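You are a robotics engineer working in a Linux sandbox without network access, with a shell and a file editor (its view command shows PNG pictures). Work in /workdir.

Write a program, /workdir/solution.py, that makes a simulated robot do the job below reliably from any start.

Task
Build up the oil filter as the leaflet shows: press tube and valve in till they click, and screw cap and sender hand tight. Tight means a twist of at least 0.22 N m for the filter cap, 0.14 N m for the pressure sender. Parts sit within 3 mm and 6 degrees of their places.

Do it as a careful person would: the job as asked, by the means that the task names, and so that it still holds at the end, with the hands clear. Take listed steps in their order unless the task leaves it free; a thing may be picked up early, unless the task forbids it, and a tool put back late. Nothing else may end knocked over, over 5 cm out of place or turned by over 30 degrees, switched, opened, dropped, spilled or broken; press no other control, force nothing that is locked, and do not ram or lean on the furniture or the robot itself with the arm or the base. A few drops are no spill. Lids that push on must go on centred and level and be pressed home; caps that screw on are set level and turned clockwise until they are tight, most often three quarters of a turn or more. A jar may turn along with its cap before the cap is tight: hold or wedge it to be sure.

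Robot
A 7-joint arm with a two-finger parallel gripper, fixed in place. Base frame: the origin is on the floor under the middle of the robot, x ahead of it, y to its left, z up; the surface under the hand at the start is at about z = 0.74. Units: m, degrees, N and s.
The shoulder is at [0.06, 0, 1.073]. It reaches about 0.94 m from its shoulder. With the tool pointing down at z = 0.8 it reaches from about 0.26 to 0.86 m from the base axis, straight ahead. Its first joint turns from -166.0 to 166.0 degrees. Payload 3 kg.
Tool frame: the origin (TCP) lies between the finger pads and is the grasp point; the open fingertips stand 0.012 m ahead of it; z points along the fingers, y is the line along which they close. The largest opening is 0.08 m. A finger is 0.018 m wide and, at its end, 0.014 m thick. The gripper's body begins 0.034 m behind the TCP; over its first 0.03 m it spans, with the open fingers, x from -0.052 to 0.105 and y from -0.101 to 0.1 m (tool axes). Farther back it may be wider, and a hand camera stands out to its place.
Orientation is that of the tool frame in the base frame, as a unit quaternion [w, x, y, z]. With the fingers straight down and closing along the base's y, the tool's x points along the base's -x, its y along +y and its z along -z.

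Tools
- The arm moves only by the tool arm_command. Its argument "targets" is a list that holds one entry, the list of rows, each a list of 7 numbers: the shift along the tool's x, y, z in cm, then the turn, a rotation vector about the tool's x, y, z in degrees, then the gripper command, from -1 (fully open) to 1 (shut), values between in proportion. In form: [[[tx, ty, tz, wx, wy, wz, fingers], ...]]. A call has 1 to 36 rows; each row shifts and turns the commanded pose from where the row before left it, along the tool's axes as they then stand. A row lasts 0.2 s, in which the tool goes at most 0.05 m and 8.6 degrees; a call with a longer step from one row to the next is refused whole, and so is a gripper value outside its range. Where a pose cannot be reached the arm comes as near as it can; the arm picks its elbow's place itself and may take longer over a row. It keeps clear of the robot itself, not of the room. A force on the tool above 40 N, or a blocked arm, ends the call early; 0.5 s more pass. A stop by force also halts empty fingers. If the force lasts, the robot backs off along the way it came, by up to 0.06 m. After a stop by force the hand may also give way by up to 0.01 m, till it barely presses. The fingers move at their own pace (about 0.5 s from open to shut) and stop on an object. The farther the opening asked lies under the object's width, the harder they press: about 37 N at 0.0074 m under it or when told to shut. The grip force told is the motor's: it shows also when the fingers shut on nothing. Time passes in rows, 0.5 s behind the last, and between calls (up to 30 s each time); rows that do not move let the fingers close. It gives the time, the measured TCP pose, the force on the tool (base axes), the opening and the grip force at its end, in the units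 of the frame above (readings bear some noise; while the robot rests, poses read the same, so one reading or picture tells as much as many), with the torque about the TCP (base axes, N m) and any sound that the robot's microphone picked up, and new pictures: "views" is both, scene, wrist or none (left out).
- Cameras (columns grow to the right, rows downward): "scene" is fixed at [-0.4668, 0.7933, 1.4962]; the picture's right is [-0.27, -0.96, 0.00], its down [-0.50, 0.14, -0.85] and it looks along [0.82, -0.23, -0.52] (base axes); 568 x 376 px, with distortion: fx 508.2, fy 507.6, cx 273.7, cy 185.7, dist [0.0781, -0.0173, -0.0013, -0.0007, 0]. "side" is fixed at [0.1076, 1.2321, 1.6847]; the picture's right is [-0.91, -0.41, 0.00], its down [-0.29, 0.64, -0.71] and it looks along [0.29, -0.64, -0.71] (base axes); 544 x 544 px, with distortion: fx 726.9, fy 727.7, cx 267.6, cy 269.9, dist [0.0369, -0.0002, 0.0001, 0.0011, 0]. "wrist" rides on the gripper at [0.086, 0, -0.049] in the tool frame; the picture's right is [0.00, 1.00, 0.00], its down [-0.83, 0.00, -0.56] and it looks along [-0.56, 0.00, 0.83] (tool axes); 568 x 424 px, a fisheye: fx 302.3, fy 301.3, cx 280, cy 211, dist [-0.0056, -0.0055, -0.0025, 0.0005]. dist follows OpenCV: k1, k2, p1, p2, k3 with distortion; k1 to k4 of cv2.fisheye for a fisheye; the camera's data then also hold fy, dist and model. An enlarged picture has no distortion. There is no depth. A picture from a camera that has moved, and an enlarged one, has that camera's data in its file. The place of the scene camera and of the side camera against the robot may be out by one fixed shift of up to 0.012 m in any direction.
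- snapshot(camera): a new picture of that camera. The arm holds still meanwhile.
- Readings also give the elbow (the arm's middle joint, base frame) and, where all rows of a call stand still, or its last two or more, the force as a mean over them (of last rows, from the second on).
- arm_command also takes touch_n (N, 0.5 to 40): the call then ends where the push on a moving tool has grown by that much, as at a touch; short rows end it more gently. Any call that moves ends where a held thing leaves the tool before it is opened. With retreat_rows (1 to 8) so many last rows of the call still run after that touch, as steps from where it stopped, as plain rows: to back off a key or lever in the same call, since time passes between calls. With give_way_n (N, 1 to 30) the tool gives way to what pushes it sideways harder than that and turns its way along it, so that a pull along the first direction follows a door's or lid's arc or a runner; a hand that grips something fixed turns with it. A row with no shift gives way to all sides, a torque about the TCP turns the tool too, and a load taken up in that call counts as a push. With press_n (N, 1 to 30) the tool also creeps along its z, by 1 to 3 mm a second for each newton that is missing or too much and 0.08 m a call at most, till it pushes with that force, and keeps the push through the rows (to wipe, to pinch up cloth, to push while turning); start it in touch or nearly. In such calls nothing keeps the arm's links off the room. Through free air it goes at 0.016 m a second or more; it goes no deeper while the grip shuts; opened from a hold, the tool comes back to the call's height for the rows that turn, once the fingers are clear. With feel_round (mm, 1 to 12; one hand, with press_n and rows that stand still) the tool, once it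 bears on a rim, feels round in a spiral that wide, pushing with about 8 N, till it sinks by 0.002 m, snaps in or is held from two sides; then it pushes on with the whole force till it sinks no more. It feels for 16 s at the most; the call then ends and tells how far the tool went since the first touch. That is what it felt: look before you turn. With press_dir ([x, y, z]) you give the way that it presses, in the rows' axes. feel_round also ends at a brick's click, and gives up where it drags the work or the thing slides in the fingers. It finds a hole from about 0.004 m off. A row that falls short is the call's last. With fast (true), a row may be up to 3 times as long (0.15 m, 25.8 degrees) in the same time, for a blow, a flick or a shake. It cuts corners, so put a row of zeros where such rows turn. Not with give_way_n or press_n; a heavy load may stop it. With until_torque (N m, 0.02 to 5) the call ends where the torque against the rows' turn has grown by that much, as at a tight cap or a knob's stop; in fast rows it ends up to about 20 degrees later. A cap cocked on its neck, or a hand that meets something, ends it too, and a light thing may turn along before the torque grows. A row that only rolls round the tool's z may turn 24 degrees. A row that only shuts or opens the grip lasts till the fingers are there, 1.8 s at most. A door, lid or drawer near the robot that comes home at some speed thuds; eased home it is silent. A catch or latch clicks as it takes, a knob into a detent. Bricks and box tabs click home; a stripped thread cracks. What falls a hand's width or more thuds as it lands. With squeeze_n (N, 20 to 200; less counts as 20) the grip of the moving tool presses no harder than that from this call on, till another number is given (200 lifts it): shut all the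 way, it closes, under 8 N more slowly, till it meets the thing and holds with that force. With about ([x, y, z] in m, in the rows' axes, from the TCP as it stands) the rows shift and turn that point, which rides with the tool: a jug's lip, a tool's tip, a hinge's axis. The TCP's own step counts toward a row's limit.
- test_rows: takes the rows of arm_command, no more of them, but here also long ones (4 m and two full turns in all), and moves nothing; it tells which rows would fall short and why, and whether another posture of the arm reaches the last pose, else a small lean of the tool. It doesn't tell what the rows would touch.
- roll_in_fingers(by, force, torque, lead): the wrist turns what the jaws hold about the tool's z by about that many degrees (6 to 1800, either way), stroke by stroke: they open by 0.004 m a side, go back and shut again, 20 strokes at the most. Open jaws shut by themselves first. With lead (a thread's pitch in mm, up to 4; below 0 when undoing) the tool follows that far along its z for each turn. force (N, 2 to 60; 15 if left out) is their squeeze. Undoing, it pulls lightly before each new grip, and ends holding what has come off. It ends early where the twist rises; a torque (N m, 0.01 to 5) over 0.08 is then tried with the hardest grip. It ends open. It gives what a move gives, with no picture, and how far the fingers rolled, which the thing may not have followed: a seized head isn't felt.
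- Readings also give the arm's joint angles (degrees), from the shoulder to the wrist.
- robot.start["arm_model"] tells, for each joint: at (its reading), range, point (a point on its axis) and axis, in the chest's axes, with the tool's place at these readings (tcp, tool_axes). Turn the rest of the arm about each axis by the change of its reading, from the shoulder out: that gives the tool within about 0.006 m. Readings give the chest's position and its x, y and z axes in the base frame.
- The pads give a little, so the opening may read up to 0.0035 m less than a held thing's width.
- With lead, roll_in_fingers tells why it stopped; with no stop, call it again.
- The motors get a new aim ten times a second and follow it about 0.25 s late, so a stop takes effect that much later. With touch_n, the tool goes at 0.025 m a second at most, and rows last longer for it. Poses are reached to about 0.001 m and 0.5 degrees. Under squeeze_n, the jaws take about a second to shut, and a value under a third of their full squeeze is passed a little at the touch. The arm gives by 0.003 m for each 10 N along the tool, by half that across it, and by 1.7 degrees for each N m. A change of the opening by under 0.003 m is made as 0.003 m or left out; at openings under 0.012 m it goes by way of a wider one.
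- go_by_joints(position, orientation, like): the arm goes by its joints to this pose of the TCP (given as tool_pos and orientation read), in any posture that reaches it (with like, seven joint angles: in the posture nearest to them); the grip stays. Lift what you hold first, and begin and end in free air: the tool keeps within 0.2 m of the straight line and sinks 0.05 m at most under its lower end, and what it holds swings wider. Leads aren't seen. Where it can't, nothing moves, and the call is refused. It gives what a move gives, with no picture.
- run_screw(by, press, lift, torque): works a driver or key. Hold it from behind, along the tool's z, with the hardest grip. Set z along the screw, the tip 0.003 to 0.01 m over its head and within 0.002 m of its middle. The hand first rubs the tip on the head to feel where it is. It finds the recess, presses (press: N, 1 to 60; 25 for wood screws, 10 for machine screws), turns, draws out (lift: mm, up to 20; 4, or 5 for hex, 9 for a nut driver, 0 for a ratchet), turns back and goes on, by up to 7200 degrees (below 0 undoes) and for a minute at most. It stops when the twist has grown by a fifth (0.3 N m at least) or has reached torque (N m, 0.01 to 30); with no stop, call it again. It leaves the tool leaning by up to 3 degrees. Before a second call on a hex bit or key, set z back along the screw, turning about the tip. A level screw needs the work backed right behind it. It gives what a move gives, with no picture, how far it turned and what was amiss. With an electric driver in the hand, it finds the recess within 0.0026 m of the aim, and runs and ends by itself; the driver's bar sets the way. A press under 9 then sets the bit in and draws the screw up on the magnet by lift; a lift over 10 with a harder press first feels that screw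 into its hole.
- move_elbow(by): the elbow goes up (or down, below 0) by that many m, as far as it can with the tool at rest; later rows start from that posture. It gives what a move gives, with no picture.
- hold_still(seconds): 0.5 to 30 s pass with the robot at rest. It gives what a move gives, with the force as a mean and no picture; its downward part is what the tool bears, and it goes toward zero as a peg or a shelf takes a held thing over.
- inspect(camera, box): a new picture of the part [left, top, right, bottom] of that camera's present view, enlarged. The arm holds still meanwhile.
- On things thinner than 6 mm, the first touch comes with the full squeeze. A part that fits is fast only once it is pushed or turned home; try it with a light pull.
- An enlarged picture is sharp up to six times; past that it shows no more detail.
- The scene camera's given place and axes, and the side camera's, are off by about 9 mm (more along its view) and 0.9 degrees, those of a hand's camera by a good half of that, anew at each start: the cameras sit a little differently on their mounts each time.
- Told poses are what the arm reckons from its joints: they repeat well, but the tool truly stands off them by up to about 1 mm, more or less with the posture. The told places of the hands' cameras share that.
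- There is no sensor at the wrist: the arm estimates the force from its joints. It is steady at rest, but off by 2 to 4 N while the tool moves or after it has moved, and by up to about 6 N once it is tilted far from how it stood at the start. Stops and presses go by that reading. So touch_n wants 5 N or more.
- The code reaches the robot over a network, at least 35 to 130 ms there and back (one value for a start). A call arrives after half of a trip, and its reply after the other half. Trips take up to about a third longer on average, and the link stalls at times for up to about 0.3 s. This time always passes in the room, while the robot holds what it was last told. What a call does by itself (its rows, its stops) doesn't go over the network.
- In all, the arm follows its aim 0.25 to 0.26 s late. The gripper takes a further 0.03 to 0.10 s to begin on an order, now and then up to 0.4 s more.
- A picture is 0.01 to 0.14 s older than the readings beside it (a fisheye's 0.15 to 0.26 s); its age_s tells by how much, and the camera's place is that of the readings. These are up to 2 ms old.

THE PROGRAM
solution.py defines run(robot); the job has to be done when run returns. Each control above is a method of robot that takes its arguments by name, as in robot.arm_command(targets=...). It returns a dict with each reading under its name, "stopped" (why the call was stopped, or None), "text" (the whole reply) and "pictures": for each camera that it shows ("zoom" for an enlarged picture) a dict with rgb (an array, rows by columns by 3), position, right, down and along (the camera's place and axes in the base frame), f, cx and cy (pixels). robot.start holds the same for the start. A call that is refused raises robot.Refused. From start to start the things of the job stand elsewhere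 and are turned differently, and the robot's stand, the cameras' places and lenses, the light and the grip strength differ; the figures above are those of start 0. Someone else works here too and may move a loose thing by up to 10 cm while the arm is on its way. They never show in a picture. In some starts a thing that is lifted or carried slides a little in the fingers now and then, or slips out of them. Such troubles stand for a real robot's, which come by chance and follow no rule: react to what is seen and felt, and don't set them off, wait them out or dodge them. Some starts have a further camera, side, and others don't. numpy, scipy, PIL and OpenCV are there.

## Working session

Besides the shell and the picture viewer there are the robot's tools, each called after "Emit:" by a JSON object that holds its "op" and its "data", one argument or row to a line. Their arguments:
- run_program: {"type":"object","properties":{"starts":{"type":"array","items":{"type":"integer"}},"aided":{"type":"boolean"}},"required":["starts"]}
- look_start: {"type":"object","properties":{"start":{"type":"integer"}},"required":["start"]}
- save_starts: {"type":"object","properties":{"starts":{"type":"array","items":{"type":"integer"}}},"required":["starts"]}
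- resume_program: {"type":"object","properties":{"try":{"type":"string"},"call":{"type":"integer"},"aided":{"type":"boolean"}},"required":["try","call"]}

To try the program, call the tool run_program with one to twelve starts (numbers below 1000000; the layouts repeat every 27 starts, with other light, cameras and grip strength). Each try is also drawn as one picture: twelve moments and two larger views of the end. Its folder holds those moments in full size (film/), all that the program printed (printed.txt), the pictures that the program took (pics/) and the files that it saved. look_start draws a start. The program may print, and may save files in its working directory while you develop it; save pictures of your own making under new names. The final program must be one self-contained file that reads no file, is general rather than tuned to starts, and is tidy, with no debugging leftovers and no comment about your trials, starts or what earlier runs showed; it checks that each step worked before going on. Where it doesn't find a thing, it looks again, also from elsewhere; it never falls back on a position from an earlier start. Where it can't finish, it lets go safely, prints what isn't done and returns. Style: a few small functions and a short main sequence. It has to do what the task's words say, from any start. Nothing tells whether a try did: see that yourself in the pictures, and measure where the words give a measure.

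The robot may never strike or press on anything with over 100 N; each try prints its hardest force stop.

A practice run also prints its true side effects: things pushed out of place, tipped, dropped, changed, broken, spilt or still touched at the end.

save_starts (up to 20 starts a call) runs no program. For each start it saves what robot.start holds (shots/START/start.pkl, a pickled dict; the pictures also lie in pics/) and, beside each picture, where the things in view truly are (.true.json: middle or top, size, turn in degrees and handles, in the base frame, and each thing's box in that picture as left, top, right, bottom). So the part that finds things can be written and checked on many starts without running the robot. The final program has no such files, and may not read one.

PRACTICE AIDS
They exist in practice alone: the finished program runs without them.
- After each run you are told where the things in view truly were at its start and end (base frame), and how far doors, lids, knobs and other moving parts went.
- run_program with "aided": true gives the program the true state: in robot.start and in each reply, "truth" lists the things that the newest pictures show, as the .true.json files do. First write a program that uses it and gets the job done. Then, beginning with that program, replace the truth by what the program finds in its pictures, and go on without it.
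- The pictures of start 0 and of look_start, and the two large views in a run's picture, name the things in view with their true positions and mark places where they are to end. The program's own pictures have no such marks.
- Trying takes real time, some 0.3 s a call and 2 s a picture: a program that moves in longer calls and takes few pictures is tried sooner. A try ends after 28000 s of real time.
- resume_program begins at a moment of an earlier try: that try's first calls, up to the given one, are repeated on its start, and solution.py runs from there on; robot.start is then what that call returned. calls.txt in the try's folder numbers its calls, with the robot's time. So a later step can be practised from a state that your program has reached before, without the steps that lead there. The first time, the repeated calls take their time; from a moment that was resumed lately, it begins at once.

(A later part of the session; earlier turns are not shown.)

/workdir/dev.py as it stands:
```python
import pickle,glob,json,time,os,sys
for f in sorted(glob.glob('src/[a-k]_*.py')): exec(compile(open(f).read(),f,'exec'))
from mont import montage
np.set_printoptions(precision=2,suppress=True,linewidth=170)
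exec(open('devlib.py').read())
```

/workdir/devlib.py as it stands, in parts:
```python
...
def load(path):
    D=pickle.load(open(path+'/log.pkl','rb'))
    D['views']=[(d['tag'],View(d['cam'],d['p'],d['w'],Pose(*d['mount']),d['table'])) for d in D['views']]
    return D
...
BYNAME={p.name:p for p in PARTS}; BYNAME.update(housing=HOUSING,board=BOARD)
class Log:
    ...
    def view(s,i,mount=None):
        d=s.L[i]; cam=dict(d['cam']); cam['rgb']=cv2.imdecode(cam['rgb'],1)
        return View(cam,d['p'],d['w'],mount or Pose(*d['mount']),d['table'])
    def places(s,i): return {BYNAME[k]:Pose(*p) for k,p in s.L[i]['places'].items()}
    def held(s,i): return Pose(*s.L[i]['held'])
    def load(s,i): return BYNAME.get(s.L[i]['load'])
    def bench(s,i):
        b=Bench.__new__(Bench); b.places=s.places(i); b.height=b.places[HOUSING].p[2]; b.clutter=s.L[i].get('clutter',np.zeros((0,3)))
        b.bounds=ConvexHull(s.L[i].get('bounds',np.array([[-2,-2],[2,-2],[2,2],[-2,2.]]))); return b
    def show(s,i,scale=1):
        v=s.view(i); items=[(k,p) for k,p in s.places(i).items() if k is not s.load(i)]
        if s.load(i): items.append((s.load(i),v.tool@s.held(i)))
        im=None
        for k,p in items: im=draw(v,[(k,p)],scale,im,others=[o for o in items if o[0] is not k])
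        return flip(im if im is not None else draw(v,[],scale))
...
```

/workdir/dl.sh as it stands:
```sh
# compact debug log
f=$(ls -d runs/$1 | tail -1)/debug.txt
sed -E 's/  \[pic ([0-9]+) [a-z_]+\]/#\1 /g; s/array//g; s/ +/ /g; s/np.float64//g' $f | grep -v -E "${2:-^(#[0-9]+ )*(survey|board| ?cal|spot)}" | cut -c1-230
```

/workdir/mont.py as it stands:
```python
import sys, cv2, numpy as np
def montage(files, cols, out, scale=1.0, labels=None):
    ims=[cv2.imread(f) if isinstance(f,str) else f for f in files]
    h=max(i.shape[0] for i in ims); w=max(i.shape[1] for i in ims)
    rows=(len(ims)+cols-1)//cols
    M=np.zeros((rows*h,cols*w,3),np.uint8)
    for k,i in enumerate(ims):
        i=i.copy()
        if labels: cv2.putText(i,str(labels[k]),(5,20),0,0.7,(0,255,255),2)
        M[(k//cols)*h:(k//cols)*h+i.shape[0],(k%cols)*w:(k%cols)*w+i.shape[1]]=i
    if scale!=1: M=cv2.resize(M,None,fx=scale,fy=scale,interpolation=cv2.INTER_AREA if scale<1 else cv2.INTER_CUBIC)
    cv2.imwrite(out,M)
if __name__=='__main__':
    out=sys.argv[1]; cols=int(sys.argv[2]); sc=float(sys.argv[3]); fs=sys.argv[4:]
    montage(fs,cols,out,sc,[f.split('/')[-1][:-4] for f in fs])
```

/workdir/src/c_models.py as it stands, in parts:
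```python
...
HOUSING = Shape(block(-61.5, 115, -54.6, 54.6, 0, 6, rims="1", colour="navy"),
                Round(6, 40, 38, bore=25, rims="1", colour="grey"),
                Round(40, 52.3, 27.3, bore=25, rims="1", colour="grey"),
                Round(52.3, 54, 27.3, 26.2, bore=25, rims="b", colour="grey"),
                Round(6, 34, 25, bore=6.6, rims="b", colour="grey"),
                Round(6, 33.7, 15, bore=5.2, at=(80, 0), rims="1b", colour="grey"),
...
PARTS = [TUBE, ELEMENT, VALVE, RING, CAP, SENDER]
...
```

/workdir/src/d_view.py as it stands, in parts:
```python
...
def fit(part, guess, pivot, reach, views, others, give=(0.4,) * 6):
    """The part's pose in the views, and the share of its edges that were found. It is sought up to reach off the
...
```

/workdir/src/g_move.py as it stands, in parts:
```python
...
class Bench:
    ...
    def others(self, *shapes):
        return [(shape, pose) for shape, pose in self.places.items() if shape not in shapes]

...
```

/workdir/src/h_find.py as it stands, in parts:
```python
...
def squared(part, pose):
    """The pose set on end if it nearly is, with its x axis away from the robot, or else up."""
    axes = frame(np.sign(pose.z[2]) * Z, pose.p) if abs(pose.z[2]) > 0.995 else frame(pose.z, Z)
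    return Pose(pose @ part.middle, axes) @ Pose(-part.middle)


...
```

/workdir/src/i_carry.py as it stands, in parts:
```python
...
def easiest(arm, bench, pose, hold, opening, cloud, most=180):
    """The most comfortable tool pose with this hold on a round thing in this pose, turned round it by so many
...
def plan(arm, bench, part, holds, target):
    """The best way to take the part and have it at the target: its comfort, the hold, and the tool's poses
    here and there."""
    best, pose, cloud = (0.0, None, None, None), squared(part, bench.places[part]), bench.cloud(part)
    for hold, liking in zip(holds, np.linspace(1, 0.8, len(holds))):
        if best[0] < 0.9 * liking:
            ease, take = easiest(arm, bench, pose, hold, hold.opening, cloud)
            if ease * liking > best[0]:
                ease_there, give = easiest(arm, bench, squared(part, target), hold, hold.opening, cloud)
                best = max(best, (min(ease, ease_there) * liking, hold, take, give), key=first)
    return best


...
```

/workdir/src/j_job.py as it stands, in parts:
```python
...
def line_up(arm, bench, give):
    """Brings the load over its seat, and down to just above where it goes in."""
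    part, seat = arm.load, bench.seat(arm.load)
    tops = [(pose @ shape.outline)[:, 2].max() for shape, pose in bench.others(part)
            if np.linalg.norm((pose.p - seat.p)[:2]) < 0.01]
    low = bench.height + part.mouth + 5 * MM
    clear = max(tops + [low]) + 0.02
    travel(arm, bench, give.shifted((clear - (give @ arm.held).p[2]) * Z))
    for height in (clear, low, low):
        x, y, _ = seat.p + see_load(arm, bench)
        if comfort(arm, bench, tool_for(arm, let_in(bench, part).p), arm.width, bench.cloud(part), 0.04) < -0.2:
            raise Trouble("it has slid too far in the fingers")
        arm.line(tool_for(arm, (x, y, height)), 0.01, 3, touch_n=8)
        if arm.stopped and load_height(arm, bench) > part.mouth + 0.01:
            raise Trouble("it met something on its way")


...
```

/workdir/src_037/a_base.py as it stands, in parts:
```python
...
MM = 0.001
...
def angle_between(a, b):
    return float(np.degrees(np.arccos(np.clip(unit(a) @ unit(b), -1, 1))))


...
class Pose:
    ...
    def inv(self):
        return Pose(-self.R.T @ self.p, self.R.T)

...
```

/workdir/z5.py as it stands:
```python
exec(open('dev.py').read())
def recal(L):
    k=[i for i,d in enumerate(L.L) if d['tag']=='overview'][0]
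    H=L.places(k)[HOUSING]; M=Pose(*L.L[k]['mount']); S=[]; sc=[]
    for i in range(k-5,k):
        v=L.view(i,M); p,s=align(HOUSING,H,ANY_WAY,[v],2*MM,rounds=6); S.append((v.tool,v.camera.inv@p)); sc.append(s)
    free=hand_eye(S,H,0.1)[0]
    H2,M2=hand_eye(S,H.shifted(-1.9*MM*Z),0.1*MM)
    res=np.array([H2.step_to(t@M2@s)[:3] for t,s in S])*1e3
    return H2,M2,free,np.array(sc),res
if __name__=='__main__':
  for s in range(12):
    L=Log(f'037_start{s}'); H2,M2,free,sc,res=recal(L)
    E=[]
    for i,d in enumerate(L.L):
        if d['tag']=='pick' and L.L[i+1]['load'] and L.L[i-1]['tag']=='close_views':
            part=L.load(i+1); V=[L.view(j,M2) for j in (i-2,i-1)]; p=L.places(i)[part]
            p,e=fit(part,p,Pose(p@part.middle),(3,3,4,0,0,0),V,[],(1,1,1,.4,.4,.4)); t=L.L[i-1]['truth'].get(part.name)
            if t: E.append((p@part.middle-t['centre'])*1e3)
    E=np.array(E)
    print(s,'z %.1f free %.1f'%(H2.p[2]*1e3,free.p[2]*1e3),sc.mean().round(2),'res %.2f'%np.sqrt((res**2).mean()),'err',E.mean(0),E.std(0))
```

```bash
cd /workdir && python - <<'E'
s=open('src/i_carry.py').read()
s=s.replace("easiest(arm, bench, squared(part, target), hold, hold.opening, cloud)\n                best","easiest(arm, bench, squared(part, target), hold, hold.width + 2 * MM, cloud)\n                best")
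open('src/i_carry.py','w').write(s)
E
sed -i 's/(survey|board| ?cal|spot)/(survey|board| ?cal|spot| ?cand)/' dl.sh; sh dl.sh 041_start18 | sed -n 1,75p | cut -c1-190
```

```text
housing [440.68 561.18 738.32] -44.726 [ 0.05 -0.33 -1.64 5.88 -0.47 2.74]
touch 805.5 [ 0.6 -0.2 1.4]
touch 805.5 [-0.9 -2.1 6.8]
housing [440.71 561.2 739.3 ] -44.726 [ 0.05 -0.33 -2.59 5.88 -0.59 2.75]
===== centre tube set_in None t 70.598
measure pressure sender (1.76, 96) (0.94, 96) [515.56 436.86 750.3 ] ERR [-0.4 -1.1 -0.7] tilt 96.0/96
aside pressure sender 0
measure pressure sender (1.77, 96) (0.91, 96) [515.53 436.84 750.3 ] ERR [-0.5 -1.2 -0.7] tilt 96.0/96
drag pressure sender 1.0 [-0.06 -0.06 -0. ]
 STOP stopped in row 1: the force on the tool passed its limit at 40 N (the readings are from after the stop); the c t 99.1 [1.4 0.6 0. ]
measure pressure sender (1.75, 96) (0.87, 96) [515.71 436.94 750.3 ] ERR [-0.3 -1.1 -0.7] tilt 96.0/96
aside pressure sender 0
measure pressure sender (1.76, 96) (0.88, 96) [515.89 437.09 750.3 ] ERR [-0.1 -0.9 -0.7] tilt 96.0/96
drag pressure sender 1.0 [-0.06 -0.06 -0. ]
measure pressure sender (1.81, 96) (0.91, 96) [462.44 386.7 750.3 ] ERR [-0.6 -1.3 -0.7] tilt 96.0/96
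aside pressure sender 6
aside pressure sender [0.2 0.56 0.74] 180 0.38 (([ 8.5, 0. , 24.5]), ([-1., 0., -0.]), (0.04900032548875281))
#26 hover 0.961 [0.44 1.27 0. ] ERR [-0.1 -0. -0.7] tilt 96.0/96
grip 0.049 0.049 [-0.17 -0.28 0.38] [1. 0.1 1.3]
measure centre tube (1.59, 0) (0.72, 90) [613.44 428.84 781.8 ] ERR [-0.6 -0.2 -1.2] tilt 0.0/0
plan 1.0 (35, 0, 52, 0)
#32 hover 0.94 [-0.38 -0.18 0. ] ERR [-0.9 -0.3 -1.2] tilt 0.0/0
grip 0.018 0.018 [ 0.14 -0.56 0.5 ] [0.6 0.1 0. ]
#33 load 0.716 [0.72 0.68 0.58 0.34 0.48] tool mm [-4.46 -0.34 2.61] deg 2.302 housing 0.831 [-0.3 0.42] ERR [ 2.7 3.5 -3.9] tilt 2.4/0
#34 load 0.72 [0.72 0.68 0.64 0.34 0.54] tool mm [ 2.58 -1.15 0.2 ] deg 2.454 housing 0.85 [ 0.33 -0.3 ] ERR [ 2.8 2.8 -4.1] tilt 2.6/2
#35 load 0.684 [0.68 0.57 0.57 0.43 0.6 ] tool mm [-0.75 0.7 0.1 ] deg 0.485 housing 0.831 [ 0.12 -0.44] ERR [ 3. 3.7 -4. ] tilt 0.5/5
lowered 33.12 [ 0.7 -2.4 1.6] False
felt 32.043 [ 2.8 -0.9 6.9] None [0.44 0.55 0.83]
TROUBLE it did not go in None
#36 #37 seat centre tube 0.243 -0.035 [3.1 0.53 2.01] 7.929 ERR [-162.2 137.7 11.3] tilt 7.9/0 -1.751
===== centre tube set_in None t 708.085
measure centre tube (1.52, 0) (0.81, 86) (0.78, 85) [605.74 423.84 792.13] ERR [-0.3 -0.2 -0.9] tilt 0.3/0
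plan 1.0 (35, 0, 52, 0)
#43 hover 0.956 [-0.34 -0.36 0. ] ERR [-0.6 -0.5 -0.9] tilt 0.3/0
grip 0.018 0.018 [-0. -0.08 -0.03] [ 1.4 -0.1 0.3]
#44 load 0.74 [0.74 0.65 0.52 0.32 0.59] tool mm [-13.49 -0.01 4.36] deg 2.148 housing 0.81 [0.63 0.08] ERR [ 6.1 8.8 -5.4] tilt 2.0/0
#45 load 0.712 [0.71 0.67 0.58 0.56 0.58] tool mm [-0.03 -0. 0.08] deg 0.074 housing 0.829 [ 0.2 -0.25] ERR [ 6. 8.8 -5.9] tilt 0.2/2
#46 load 0.752 [0.75 0.68 0.53 0.43 0.46] tool mm [ 0.58 0.35 -0.28] deg 0.362 housing 0.83 [ 0.33 -0.57] ERR [ 5.7 7.8 -5.9] tilt 0.5/2
lowered 31.376 [0.8 0.7 0.7] False
 press 12 [-1. -1.5 12.4] [434.9 552.8 829.2] False
 press 18 [-2. -2.8 17.9] [435.2 553.3 829.1] False
 press 24 [-1.3 -3.5 24.6] [435.4 553.7 829.1] False
 press 30 [-0.4 -3.4 30.8] [436.6 555.4 829. ] False
released [2. 0.6 0.1] [ 0.1 -0.1 -0.9]
#47 #48 seat centre tube 0.573 0.507 [-7.6 -7.23 9.75] 7.671 ERR [ 0.1 3. -1. ] tilt 7.7/1 -94.175
===== centre tube set_in None t 860.403
measure centre tube (0.75, 94) (0.67, 75) (0.44, 0) [704.24 601.24 749.29] ERR [271.2 50.2 -63.7] tilt 93.8/1
measure centre tube (0.69, 106) (0.56, 91) [704.46 599.46 749.24] ERR [271.5 48.5 -63.8] tilt 105.7/1
measure centre tube (0.73, 90) (0.66, 90) [593.82 706.31 748.3 ] ERR [160.8 155.3 -64.7] tilt 90.0/1
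measure centre tube (0.73, 90) (0.65, 90) (0.39, 0) [707.42 598.95 748.3 ] ERR [274.4 47.9 -64.7] tilt 90.0/1
measure centre tube (0.61, 90) (0.58, 90) [718.9 588.74 748.3 ] ERR [285.9 37.7 -64.7] tilt 90.0/1
measure centre tube (0.71, 90) (0.61, 90) [590.12 707.9 748.3 ] ERR [157.1 156.9 -64.7] tilt 90.0/1
measure centre tube (0.75, 90) (0.68, 90) (0.41, 6) [708.05 599.71 748.3 ] ERR [275. 48.7 -64.7] tilt 90.0/1
measure centre tube (0.66, 97) (0.56, 88) [712.15 595.63 749.51] ERR [279.1 44.6 -63.5] tilt 97.5/1
measure centre tube (0.68, 90) (0.6, 90) [592.19 707.79 748.3 ] ERR [159.2 156.8 -64.7] tilt 90.0/1
TROUBLE there is no place to look from None
#76 #77 seat centre tube 0.536 0.495 [-7.43 -7.41 10.16] 7.787 ERR [ 0.3 2.8 -0.5] tilt 7.8/1 -98.78
===== centre tube set_in None t 1193.676
measure centre tube (0.66, 90) (0.64, 90) [569.51 726.73 748.3 ] ERR [136.5 175.7 -64.7] tilt 90.0/1
measure centre tube (0.69, 90) (0.63, 90) (0.44, 6) [707.52 597.98 748.3 ] ERR [274.5 47. -64.7] tilt 90.0/1
measure centre tube (0.78, 90) (0.66, 86) [704.27 601.29 748.3 ] ERR [271.3 50.3 -64.7] tilt 90.0/1
measure filter element (1.77, 0) [597.73 608.34 770.3 ] ERR [-1.3 -0.7 -0.7] tilt 0.0/0
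aside filter element 16
aside filter element [0.3 0.7 0.74] 180 1.0 (([ 0., 0., 54.]), ([ 0.34, 0. , -0.94]), (0.045596436395408724))
#89 hover 0.946 [-0.05 -0.55 0. ] ERR [-1.3 -1.2 -0.7] tilt 0.0/0
grip 0.044 0.046 [ 0.12 0.21 -0.2 ] [ 0.8 -0.1 1.1]
measure centre tube (0.69, 90) (0.65, 90) [686.09 615.17 748.3 ] ERR [253.1 64.2 -64.7] tilt 90.0/1
measure centre tube (0.7, 90) (0.65, 90) [681.48 621.27 748.3 ] ERR [248.5 70.3 -64.7] tilt 90.0/1
measure centre tube (0.69, 90) (0.66, 90) [599.92 697.77 748.3 ] ERR [166.9 146.8 -64.7] tilt 90.0/1
measure centre tube (0.7, 90) (0.69, 90) [678.9 616.3 748.3] ERR [245.9 65.3 -64.7] tilt 90.0/1
measure centre tube (0.78, 90) (0.68, 88) [705.53 600.21 748.3 ] ERR [272.5 49.2 -64.7] tilt 90.0/1
measure centre tube (0.71, 90) (0.64, 90) [601.94 694.38 748.3 ] ERR [168.9 143.4 -64.7] tilt 90.0/1
measure centre tube (0.78, 90) (0.67, 90) [704.33 601.43 748.3 ] ERR [271.3 50.4 -64.7] tilt 90.0/1
measure centre tube (0.75, 90) (0.65, 90) [706.62 601.94 748.3 ] ERR [273.6 50.9 -64.7] tilt 90.0/1
measure centre tube (0.67, 90) (0.61, 86) [619.03 680.69 748.3 ] ERR [186. 129.7 -64.7] tilt 90.0/1
```

```bash
cd /workdir && cat > /tmp/z.py <<'E'
exec(open('dev.py').read())
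L=Log('041_start18')
ims=[cv2.resize(L.show(i),(480,480)) for i in (15,33,34,44,45,47)]
montage(ims,3,'v/a.png')
E
python /tmp/z.py; sh dl.sh 041_start18 | sed -n 76,100p | cut -c1-190; for s in 32 33 35 12 14 19 25; do sh dl.sh 041_start$s | grep -E "load|lowered|felt" | sed -E 's/\[[0-9. ]*\] tool mm//; s/housing.*ERR/ERR/' | awk -v s=$s '{print s, $0}' | grep -v -E "load 0\.(9|8[5-9])"; done
```

```text
TROUBLE there is no place to look from None
#117 #118 seat centre tube 0.664 0.411 [-7.96 -7.11 6.05] 0.384 ERR [-0.2 3.1 -4.7] tilt 0.4/1 80.858
===== centre tube set_in [10.86 6.1 ] t 1694.25
plan 1.0 (52, 0, 52, 0)
#119 hover 0.816 [ 1.83 -2.32 0. ] ERR [ 1.6 0.8 -4.7] tilt 0.4/1
grip 0.018 0.018 [0.32 0.63 0.15] [-0.4 -0.5 0.1]
#120 load 0.766 [0.77 0.66 0.59 0.45 0.54] tool mm [ 2.25 -0.46 -2.57] deg 2.384 housing 0.833 [0.13 0.13] ERR [ 1.3 0.8 -2.5] tilt 2.7/0
#121 load 0.825 [0.82] tool mm [ 0.17 -0.04 -0.12] deg 0.115 housing 0.849 [ 0.33 -0.11] ERR [ 0.3 0.4 -1.9] tilt 0.3/3
#122 load 0.804 [0.8] tool mm [ 0. 0.02 -0.06] deg 0.223 housing 0.824 [ 0.66 -0.4 ] ERR [ 0.9 0.3 -1.9] tilt 0.4/3
lowered 25.997 [1.2 0.3 1.6] False
 HEARD snap t 871.3
 press 12 [2.7 2.1 9.7] [442.6 564. 815.4] True
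released [ 1.3 -0.8 -0.5] [0. 0.1 0. ]
#123 #124 seat centre tube 0.826 0.496 [ 0.25 0.39 -0.21] 0.084 ERR [-1. -0.4 -0.9] tilt 0.1/0 -126.674
done [ 0.51 -0.19]
===== filter element set_in None t 1767.658
measure filter element (1.76, 0) [301.43 701.51 770.3 ] ERR [-0.6 -1.5 -0.7] tilt 0.0/0
plan 1.0 (67, 0, 52, 0)
#130 hover 0.932 [ 0.07 -0.61 0. ] ERR [-0.5 -2.1 -0.7] tilt 0.0/0
grip 0.044 0.046 [-0.2 0.2 -0.1] [ 0.5 0.6 -0.1]
#131 load 0.982 [0.98] tool mm [-0.35 -0.42 0.6 ] deg 0.244 housing 0.845 [0.62 0.15] ERR [ 0.2 -1.6 -1.1] tilt 0.4/0
#132 load 0.977 [0.98] tool mm [ 0.02 0.2 -0.03] deg 0.201 housing 0.883 [0.5 0.2] ERR [-0.6 -1.4 -1. ] tilt 0.2/0
#133 load 0.945 [0.95] tool mm [-0.02 -0.11 -0.01] deg 0.133 housing 0.868 [0.72 0.05] ERR [-0.3 -1.5 -0.7] tilt 0.2/0
lowered 35.649 [ 0.1 -0.4 0.5] False
released [ 0.3 0. -0.2] [0. 0. 0.]
32 lowered 34.291 [1.2 0.6 1.2] False
32 felt 26.692 [0.7 0. 1. ] stopped in row 6: it sank and bears again, or is held from two sides; the commanded pose is now the measured one [0.55 0.46 0.82]
32 lowered 35.592 [ 1.1 -0.2 0.6] False
32 lowered 92.087 [ 0.2 -0.8 1.9] False
33 lowered 26.576 [ 0.8 -1.8 4.2] False
33 #46 load 0.76  [-4.22 0.48 2.12] deg 1.57 ERR [ 0.9 1.7 -2.7] tilt 1.6/0
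33 #47 load 0.744  [-0.18 0.02 0.07] deg 0.064 ERR [ 1.3 2.1 -2.8] tilt 0.1/1
33 #48 load 0.709  [-0.07 -0.03 0.03] deg 0.107 ERR [ 1.1 2.1 -3.2] tilt 0.1/1
33 lowered 97.697 [ 0.9 -1.9 4.2] False
33 felt 33.42 [ 0.2 -2.3 1.5] stopped in row 6: it sank and bears again, or is held from two sides; the commanded pose is now the measured one [0.41 0.6 0.83]
33 #59 load 0.818  [-0.15 0.09 0.13] deg 0.19 ERR [ 0.6 0.4 -2.1] tilt 0.5/3
33 lowered 98.829 [ 0.7 -0.8 3.6] False
33 felt 91.261 [ 1.4 -1.9 2.2] stopped in row 6: it sank and bears again, or is held from two sides; the commanded pose is now the measured one [0.41 0.6 0.86]
35 lowered 26.697 [-0.2 -1.5 0.2] False
35 lowered 35.486 [1.6 0. 0.5] False
35 #42 load 1.0  [ 0.26 0.03 -0.06] deg 0.237 ERR [ 0.6 -0.1 -0.2] tilt 0.3/0
35 #43 load 1.0  [-0.12 -0.05 0.02] deg 0.089 ERR [ 0.8 -0.4 -1. ] tilt 0.3/0
35 lowered 91.627 [ 0.5 0.6 -3.3] False
12 #19 load 0.838  [-0.39 -0.46 0.05] deg 0.422 ERR [ 0.1 0.3 -0.8] tilt 0.4/0
12 #20 load 0.831  [-0.07 0.01 -0.02] deg 0.119 ERR [ 0.5 -0.3 -0.6] tilt 0.2/1
12 lowered 26.557 [-1.5 2.3 1. ] False
12 #30 load 1.0  [ 1.36 -0.05 -0.16] deg 0.505 ERR [ 0. 0.4 -1.2] tilt 0.3/0
12 #31 load 1.0  [-0.01 -0.01 -0.01] deg 0.102 ERR [-0.1 -0.4 -0.8] tilt 0.5/0
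12 lowered 35.683 [-1. 1.8 0. ] False
12 lowered 92.203 [0.2 1.6 2.9] False
12 #58 load 0.755  [-2.29 -0.48 -0.16] deg 1.365 ERR [ 0.1 0.4 -0.5] tilt 1.2/1
12 #59 load 0.818  [ 1.01 -0.87 -0.25] deg 0.889 ERR [-1.7 0.1 -0.1] tilt 0.9/1
12 #60 load 0.816  [ 0.78 -0.76 -0.49] deg 0.294 ERR [-3. 0.4 0.2] tilt 0.2/0
12 lowered 54.062 [ 1.5 -0.2 2.4] False
12 lowered 34.883 [-0.1 0.9 1.2] False
12 felt 32.613 [ 0.9 1.7 -0.4] stopped in row 6: it sank and bears again, or is held from two sides; the commanded pose is now the measured one [0.5 0.43 0.81]
14 lowered 26.459 [-1. 0.1 1.2] False
14 lowered 35.16 [-0.2 -0.4 0.3] False
14 #35 load 0.826  [-5.87 -0.85 4.34] deg 7.553 ERR [ 2.7 1.5 -2.2] tilt 7.5/0
14 lowered 97.423 [1.4 0.1 1.1] False
14 felt 89.866 [ 2.3 -0.2 1.4] stopped in row 6: it sank and bears again, or is held from two sides; the commanded pose is now the measured one [0.41 0.6 0.86]
19 lowered 26.486 [ 1.5 -1.3 2. ] False
19 lowered 35.313 [ 0.6 -0.7 1.3] False
19 lowered 98.983 [-0.5 -2. -1.5] False
19 felt 93.75 [-0.3 -1.7 0.2] stopped in row 6: it sank and bears again, or is held from two sides; the commanded pose is now the measured one [0.41 0.6 0.86]
25 lowered 26.654 [-1.8 0.8 1.6] False
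25 lowered 35.724 [-1.4 -0.3 1.6] False
25 lowered 91.922 [-0.8 -0.3 2.7] False
```

View /workdir/v/a.png

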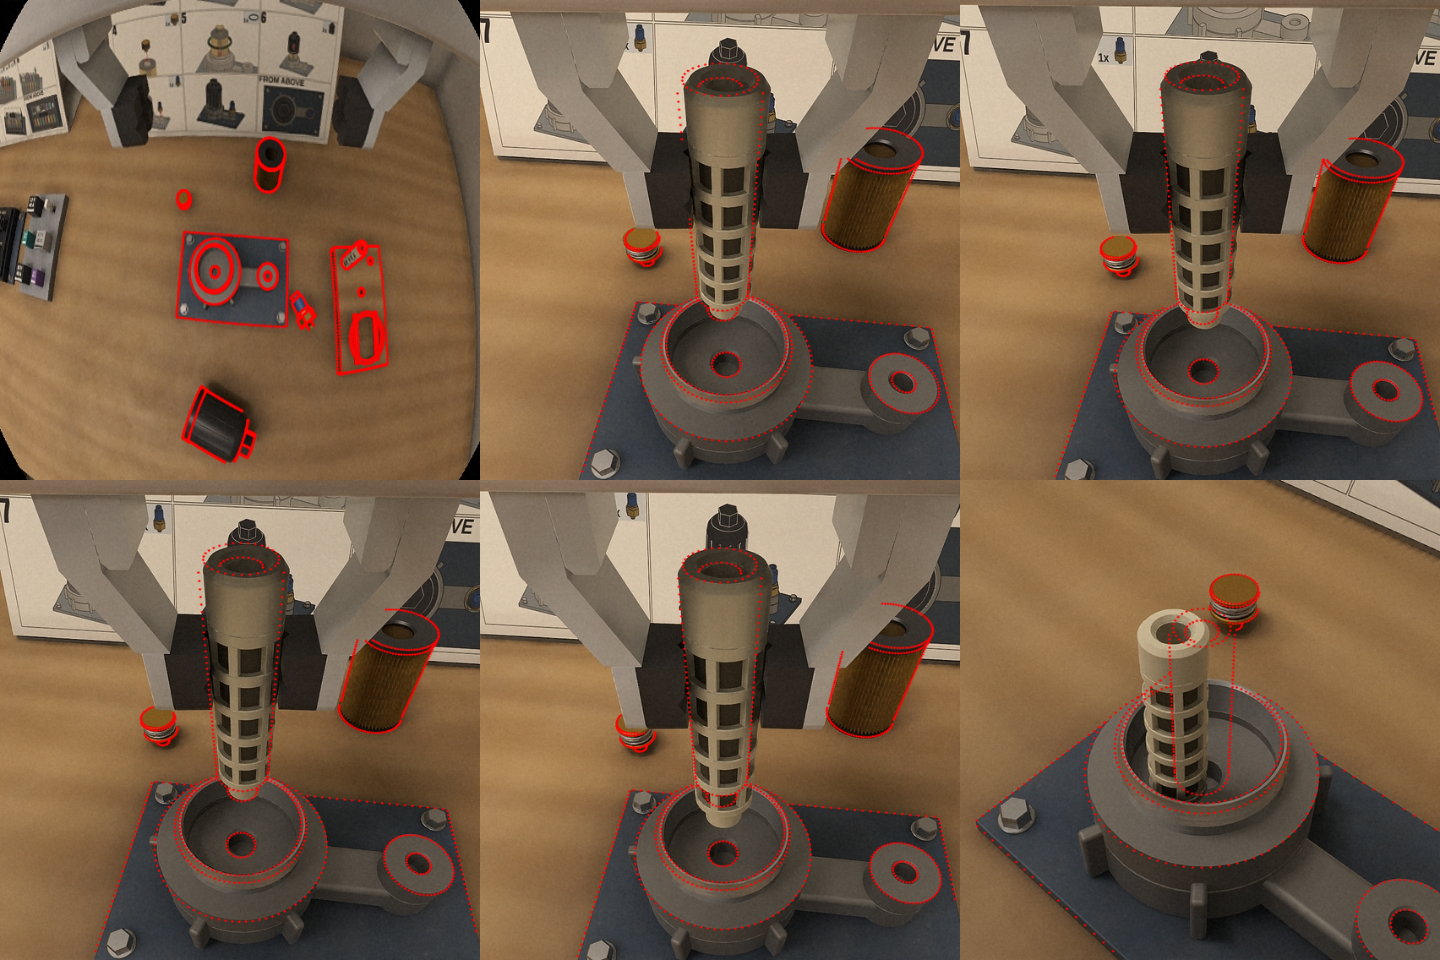

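```bash
cd /workdir && cat > bench_load.py <<'E'
# offline benchmark of the in-hand fit: chains of see_load pictures, starting from the hold noted at the pick
exec(open('dev.py').read())
src=open('z5.py').read(); exec(src[src.index('def recal'):src.index('if __name__')])
def chains():
    if os.path.exists('v/chains.pkl'): C=pickle.load(open('v/chains.pkl','rb'))
    else: C={}
    for run in sorted(glob.glob('runs/037_*')+glob.glob('runs/04[1-9]_*')+glob.glob('runs/0[5-9]?_*')):
        if run in C or not os.path.exists(run+'/log.pkl'): continue
        L=Log(run); out=[]
        if not any(d['tag']=='overview' for d in L.L[5:]) or L.L[0]['tag']!='sweep': C[run]=[]; continue
        M=dz=None
        if '037' in run:
            H,M=recal(L)[:2]; k=[i for i,d in enumerate(L.L) if d['tag']=='overview'][0]; dz=H.p-L.places(k)[HOUSING].p
        for i,d in enumerate(L.L):
            if d['tag']!='see_load' or d['load'] not in d['truth']: continue
            d=dict(d); d.pop('clutter',None)
            if M is not None:
                d['mount']=(M.p,M.R); d['places']={n:(p+dz,R) for n,(p,R) in d['places'].items()}
            if L.L[i-1]['tag']!='see_load':
                if M is not None:
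                    v=L.view(i-1); d['held']=(d['held'][0]+v.tool.R.T@dz,d['held'][1])
                out.append([])
            d['i']=i; out[-1].append(d)
        C[run]=out
    pickle.dump(C,open('v/chains.pkl','wb')); return C
def evaluate(fn,only=None,part_of=(0,1),verbose=2.2):
    rows=[]
    for n,(run,cs) in enumerate(chains().items()):
        if n%part_of[1]!=part_of[0]: continue
        for c in cs:
            part=BYNAME[c[0]['load']]
            if only and part not in only: continue
            L=Log.__new__(Log); L.L=c; held=L.held(0)
            for j,d in enumerate(c):
                v=L.view(j); T=d['truth'][part.name]; b=L.bench(j)
                before=(v.tool@held@part.middle-T['centre'])*1e3
                seen,info=fn(part,v,held,b); held=v.tool.inv@seen
                e=(seen@part.middle-T['centre'])*1e3@v.tool.R; tl=angle_between(seen.z,Z)
                rows.append((part.name,np.linalg.norm(e),abs(tl-T['tilt'])))
                if np.linalg.norm(e)>verbose or abs(tl-T['tilt'])>4: print(run[5:],d['i'],part.name[-6:],'before',(before@v.tool.R).round(1),'after',e.round(1),'tilt %.0f/%d'%(tl,T['tilt']),info)
    for p in PARTS:
        A=np.array([r[1:] for r in rows if r[0]==p.name])
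        if len(A): print(p.name,len(A),'med %.2f p90 %.2f max %.1f tilt p90 %.1f max %.1f'%(np.median(A[:,0]),np.percentile(A[:,0],90),A[:,0].max(),np.percentile(A[:,1],90),A[:,1].max()))
E
cat > /tmp/z.py <<'E'
exec(open('bench_load.py').read())
def f(part,v,held,b):
    pose=v.tool@held
    s0,e0=fit(part,pose,v.tool,(2,2,2,0,3,0),[v],b.others(part))
    s1,e1=fit(part,pose,v.tool,(12,2,12,0,10,0),[v],b.others(part))
    d=lambda s:((s@part.middle-pose@part.middle)@v.tool.R*1e3).round(1)
    return (s1 if e1>e0+0.08 else s0),'near %.2f %s wide %.2f %s'%(e0,d(s0),e1,d(s1))
evaluate(f,part_of=(int(sys.argv[1]),2),verbose=2.5)
E
python -c "exec(open('bench_load.py').read()); chains()"; (python /tmp/z.py 0 > /tmp/a1 2>&1 & python /tmp/z.py 1 > /tmp/a2 2>&1; wait); cat /tmp/a1 /tmp/a2 | cut -c1-200
```

```text
Traceback (most recent call last):
  File "/tmp/z.py", line 8, in <module>
    evaluate(f,part_of=(int(sys.argv[1]),2),verbose=2.5)
    ~~~~~~~~^^^^^^^^^^^^^^^^^^^^^^^^^^^^^^^^^^^^^^^^^^^^
  File "<string>", line 28, in evaluate
  File "<string>", line 5, in chains
EOFError: Ran out of input
037_start7 54  valve before [-1.8  1.   1.4] after [-2.   1.   1.5] tilt 2/2 near 0.87 [-0.2 -0.   0.1] wide 0.87 [-0.2 -0.   0.1]
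037_start7 94 sender before [ 3.5 -0.3  5.8] after [ 4.9 -1.6  5.1] tilt 1/37 near 0.69 [ 1.4 -1.2 -0.7] wide 0.69 [ 1.4 -1.2 -0.7]
037_start7 95 sender before [ 4.2 -1.5  5.2] after [ 4.4 -1.6  4.9] tilt 1/38 near 0.68 [ 0.2 -0.1 -0.3] wide 0.68 [ 0.2 -0.1 -0.3]
centre tube 24 med 0.97 p90 1.55 max 2.0 tilt p90 0.9 max 0.9
filter element 24 med 1.22 p90 1.62 max 2.0 tilt p90 0.6 max 0.7
bypass valve 24 med 1.46 p90 2.13 max 2.7 tilt p90 2.9 max 3.2
sealing ring 12 med 1.06 p90 1.55 max 1.7 tilt p90 1.7 max 1.8
filter cap 12 med 1.15 p90 1.72 max 1.9 tilt p90 2.4 max 2.7
pressure sender 12 med 0.93 p90 6.23 max 7.3 tilt p90 32.7 max 36.5
```

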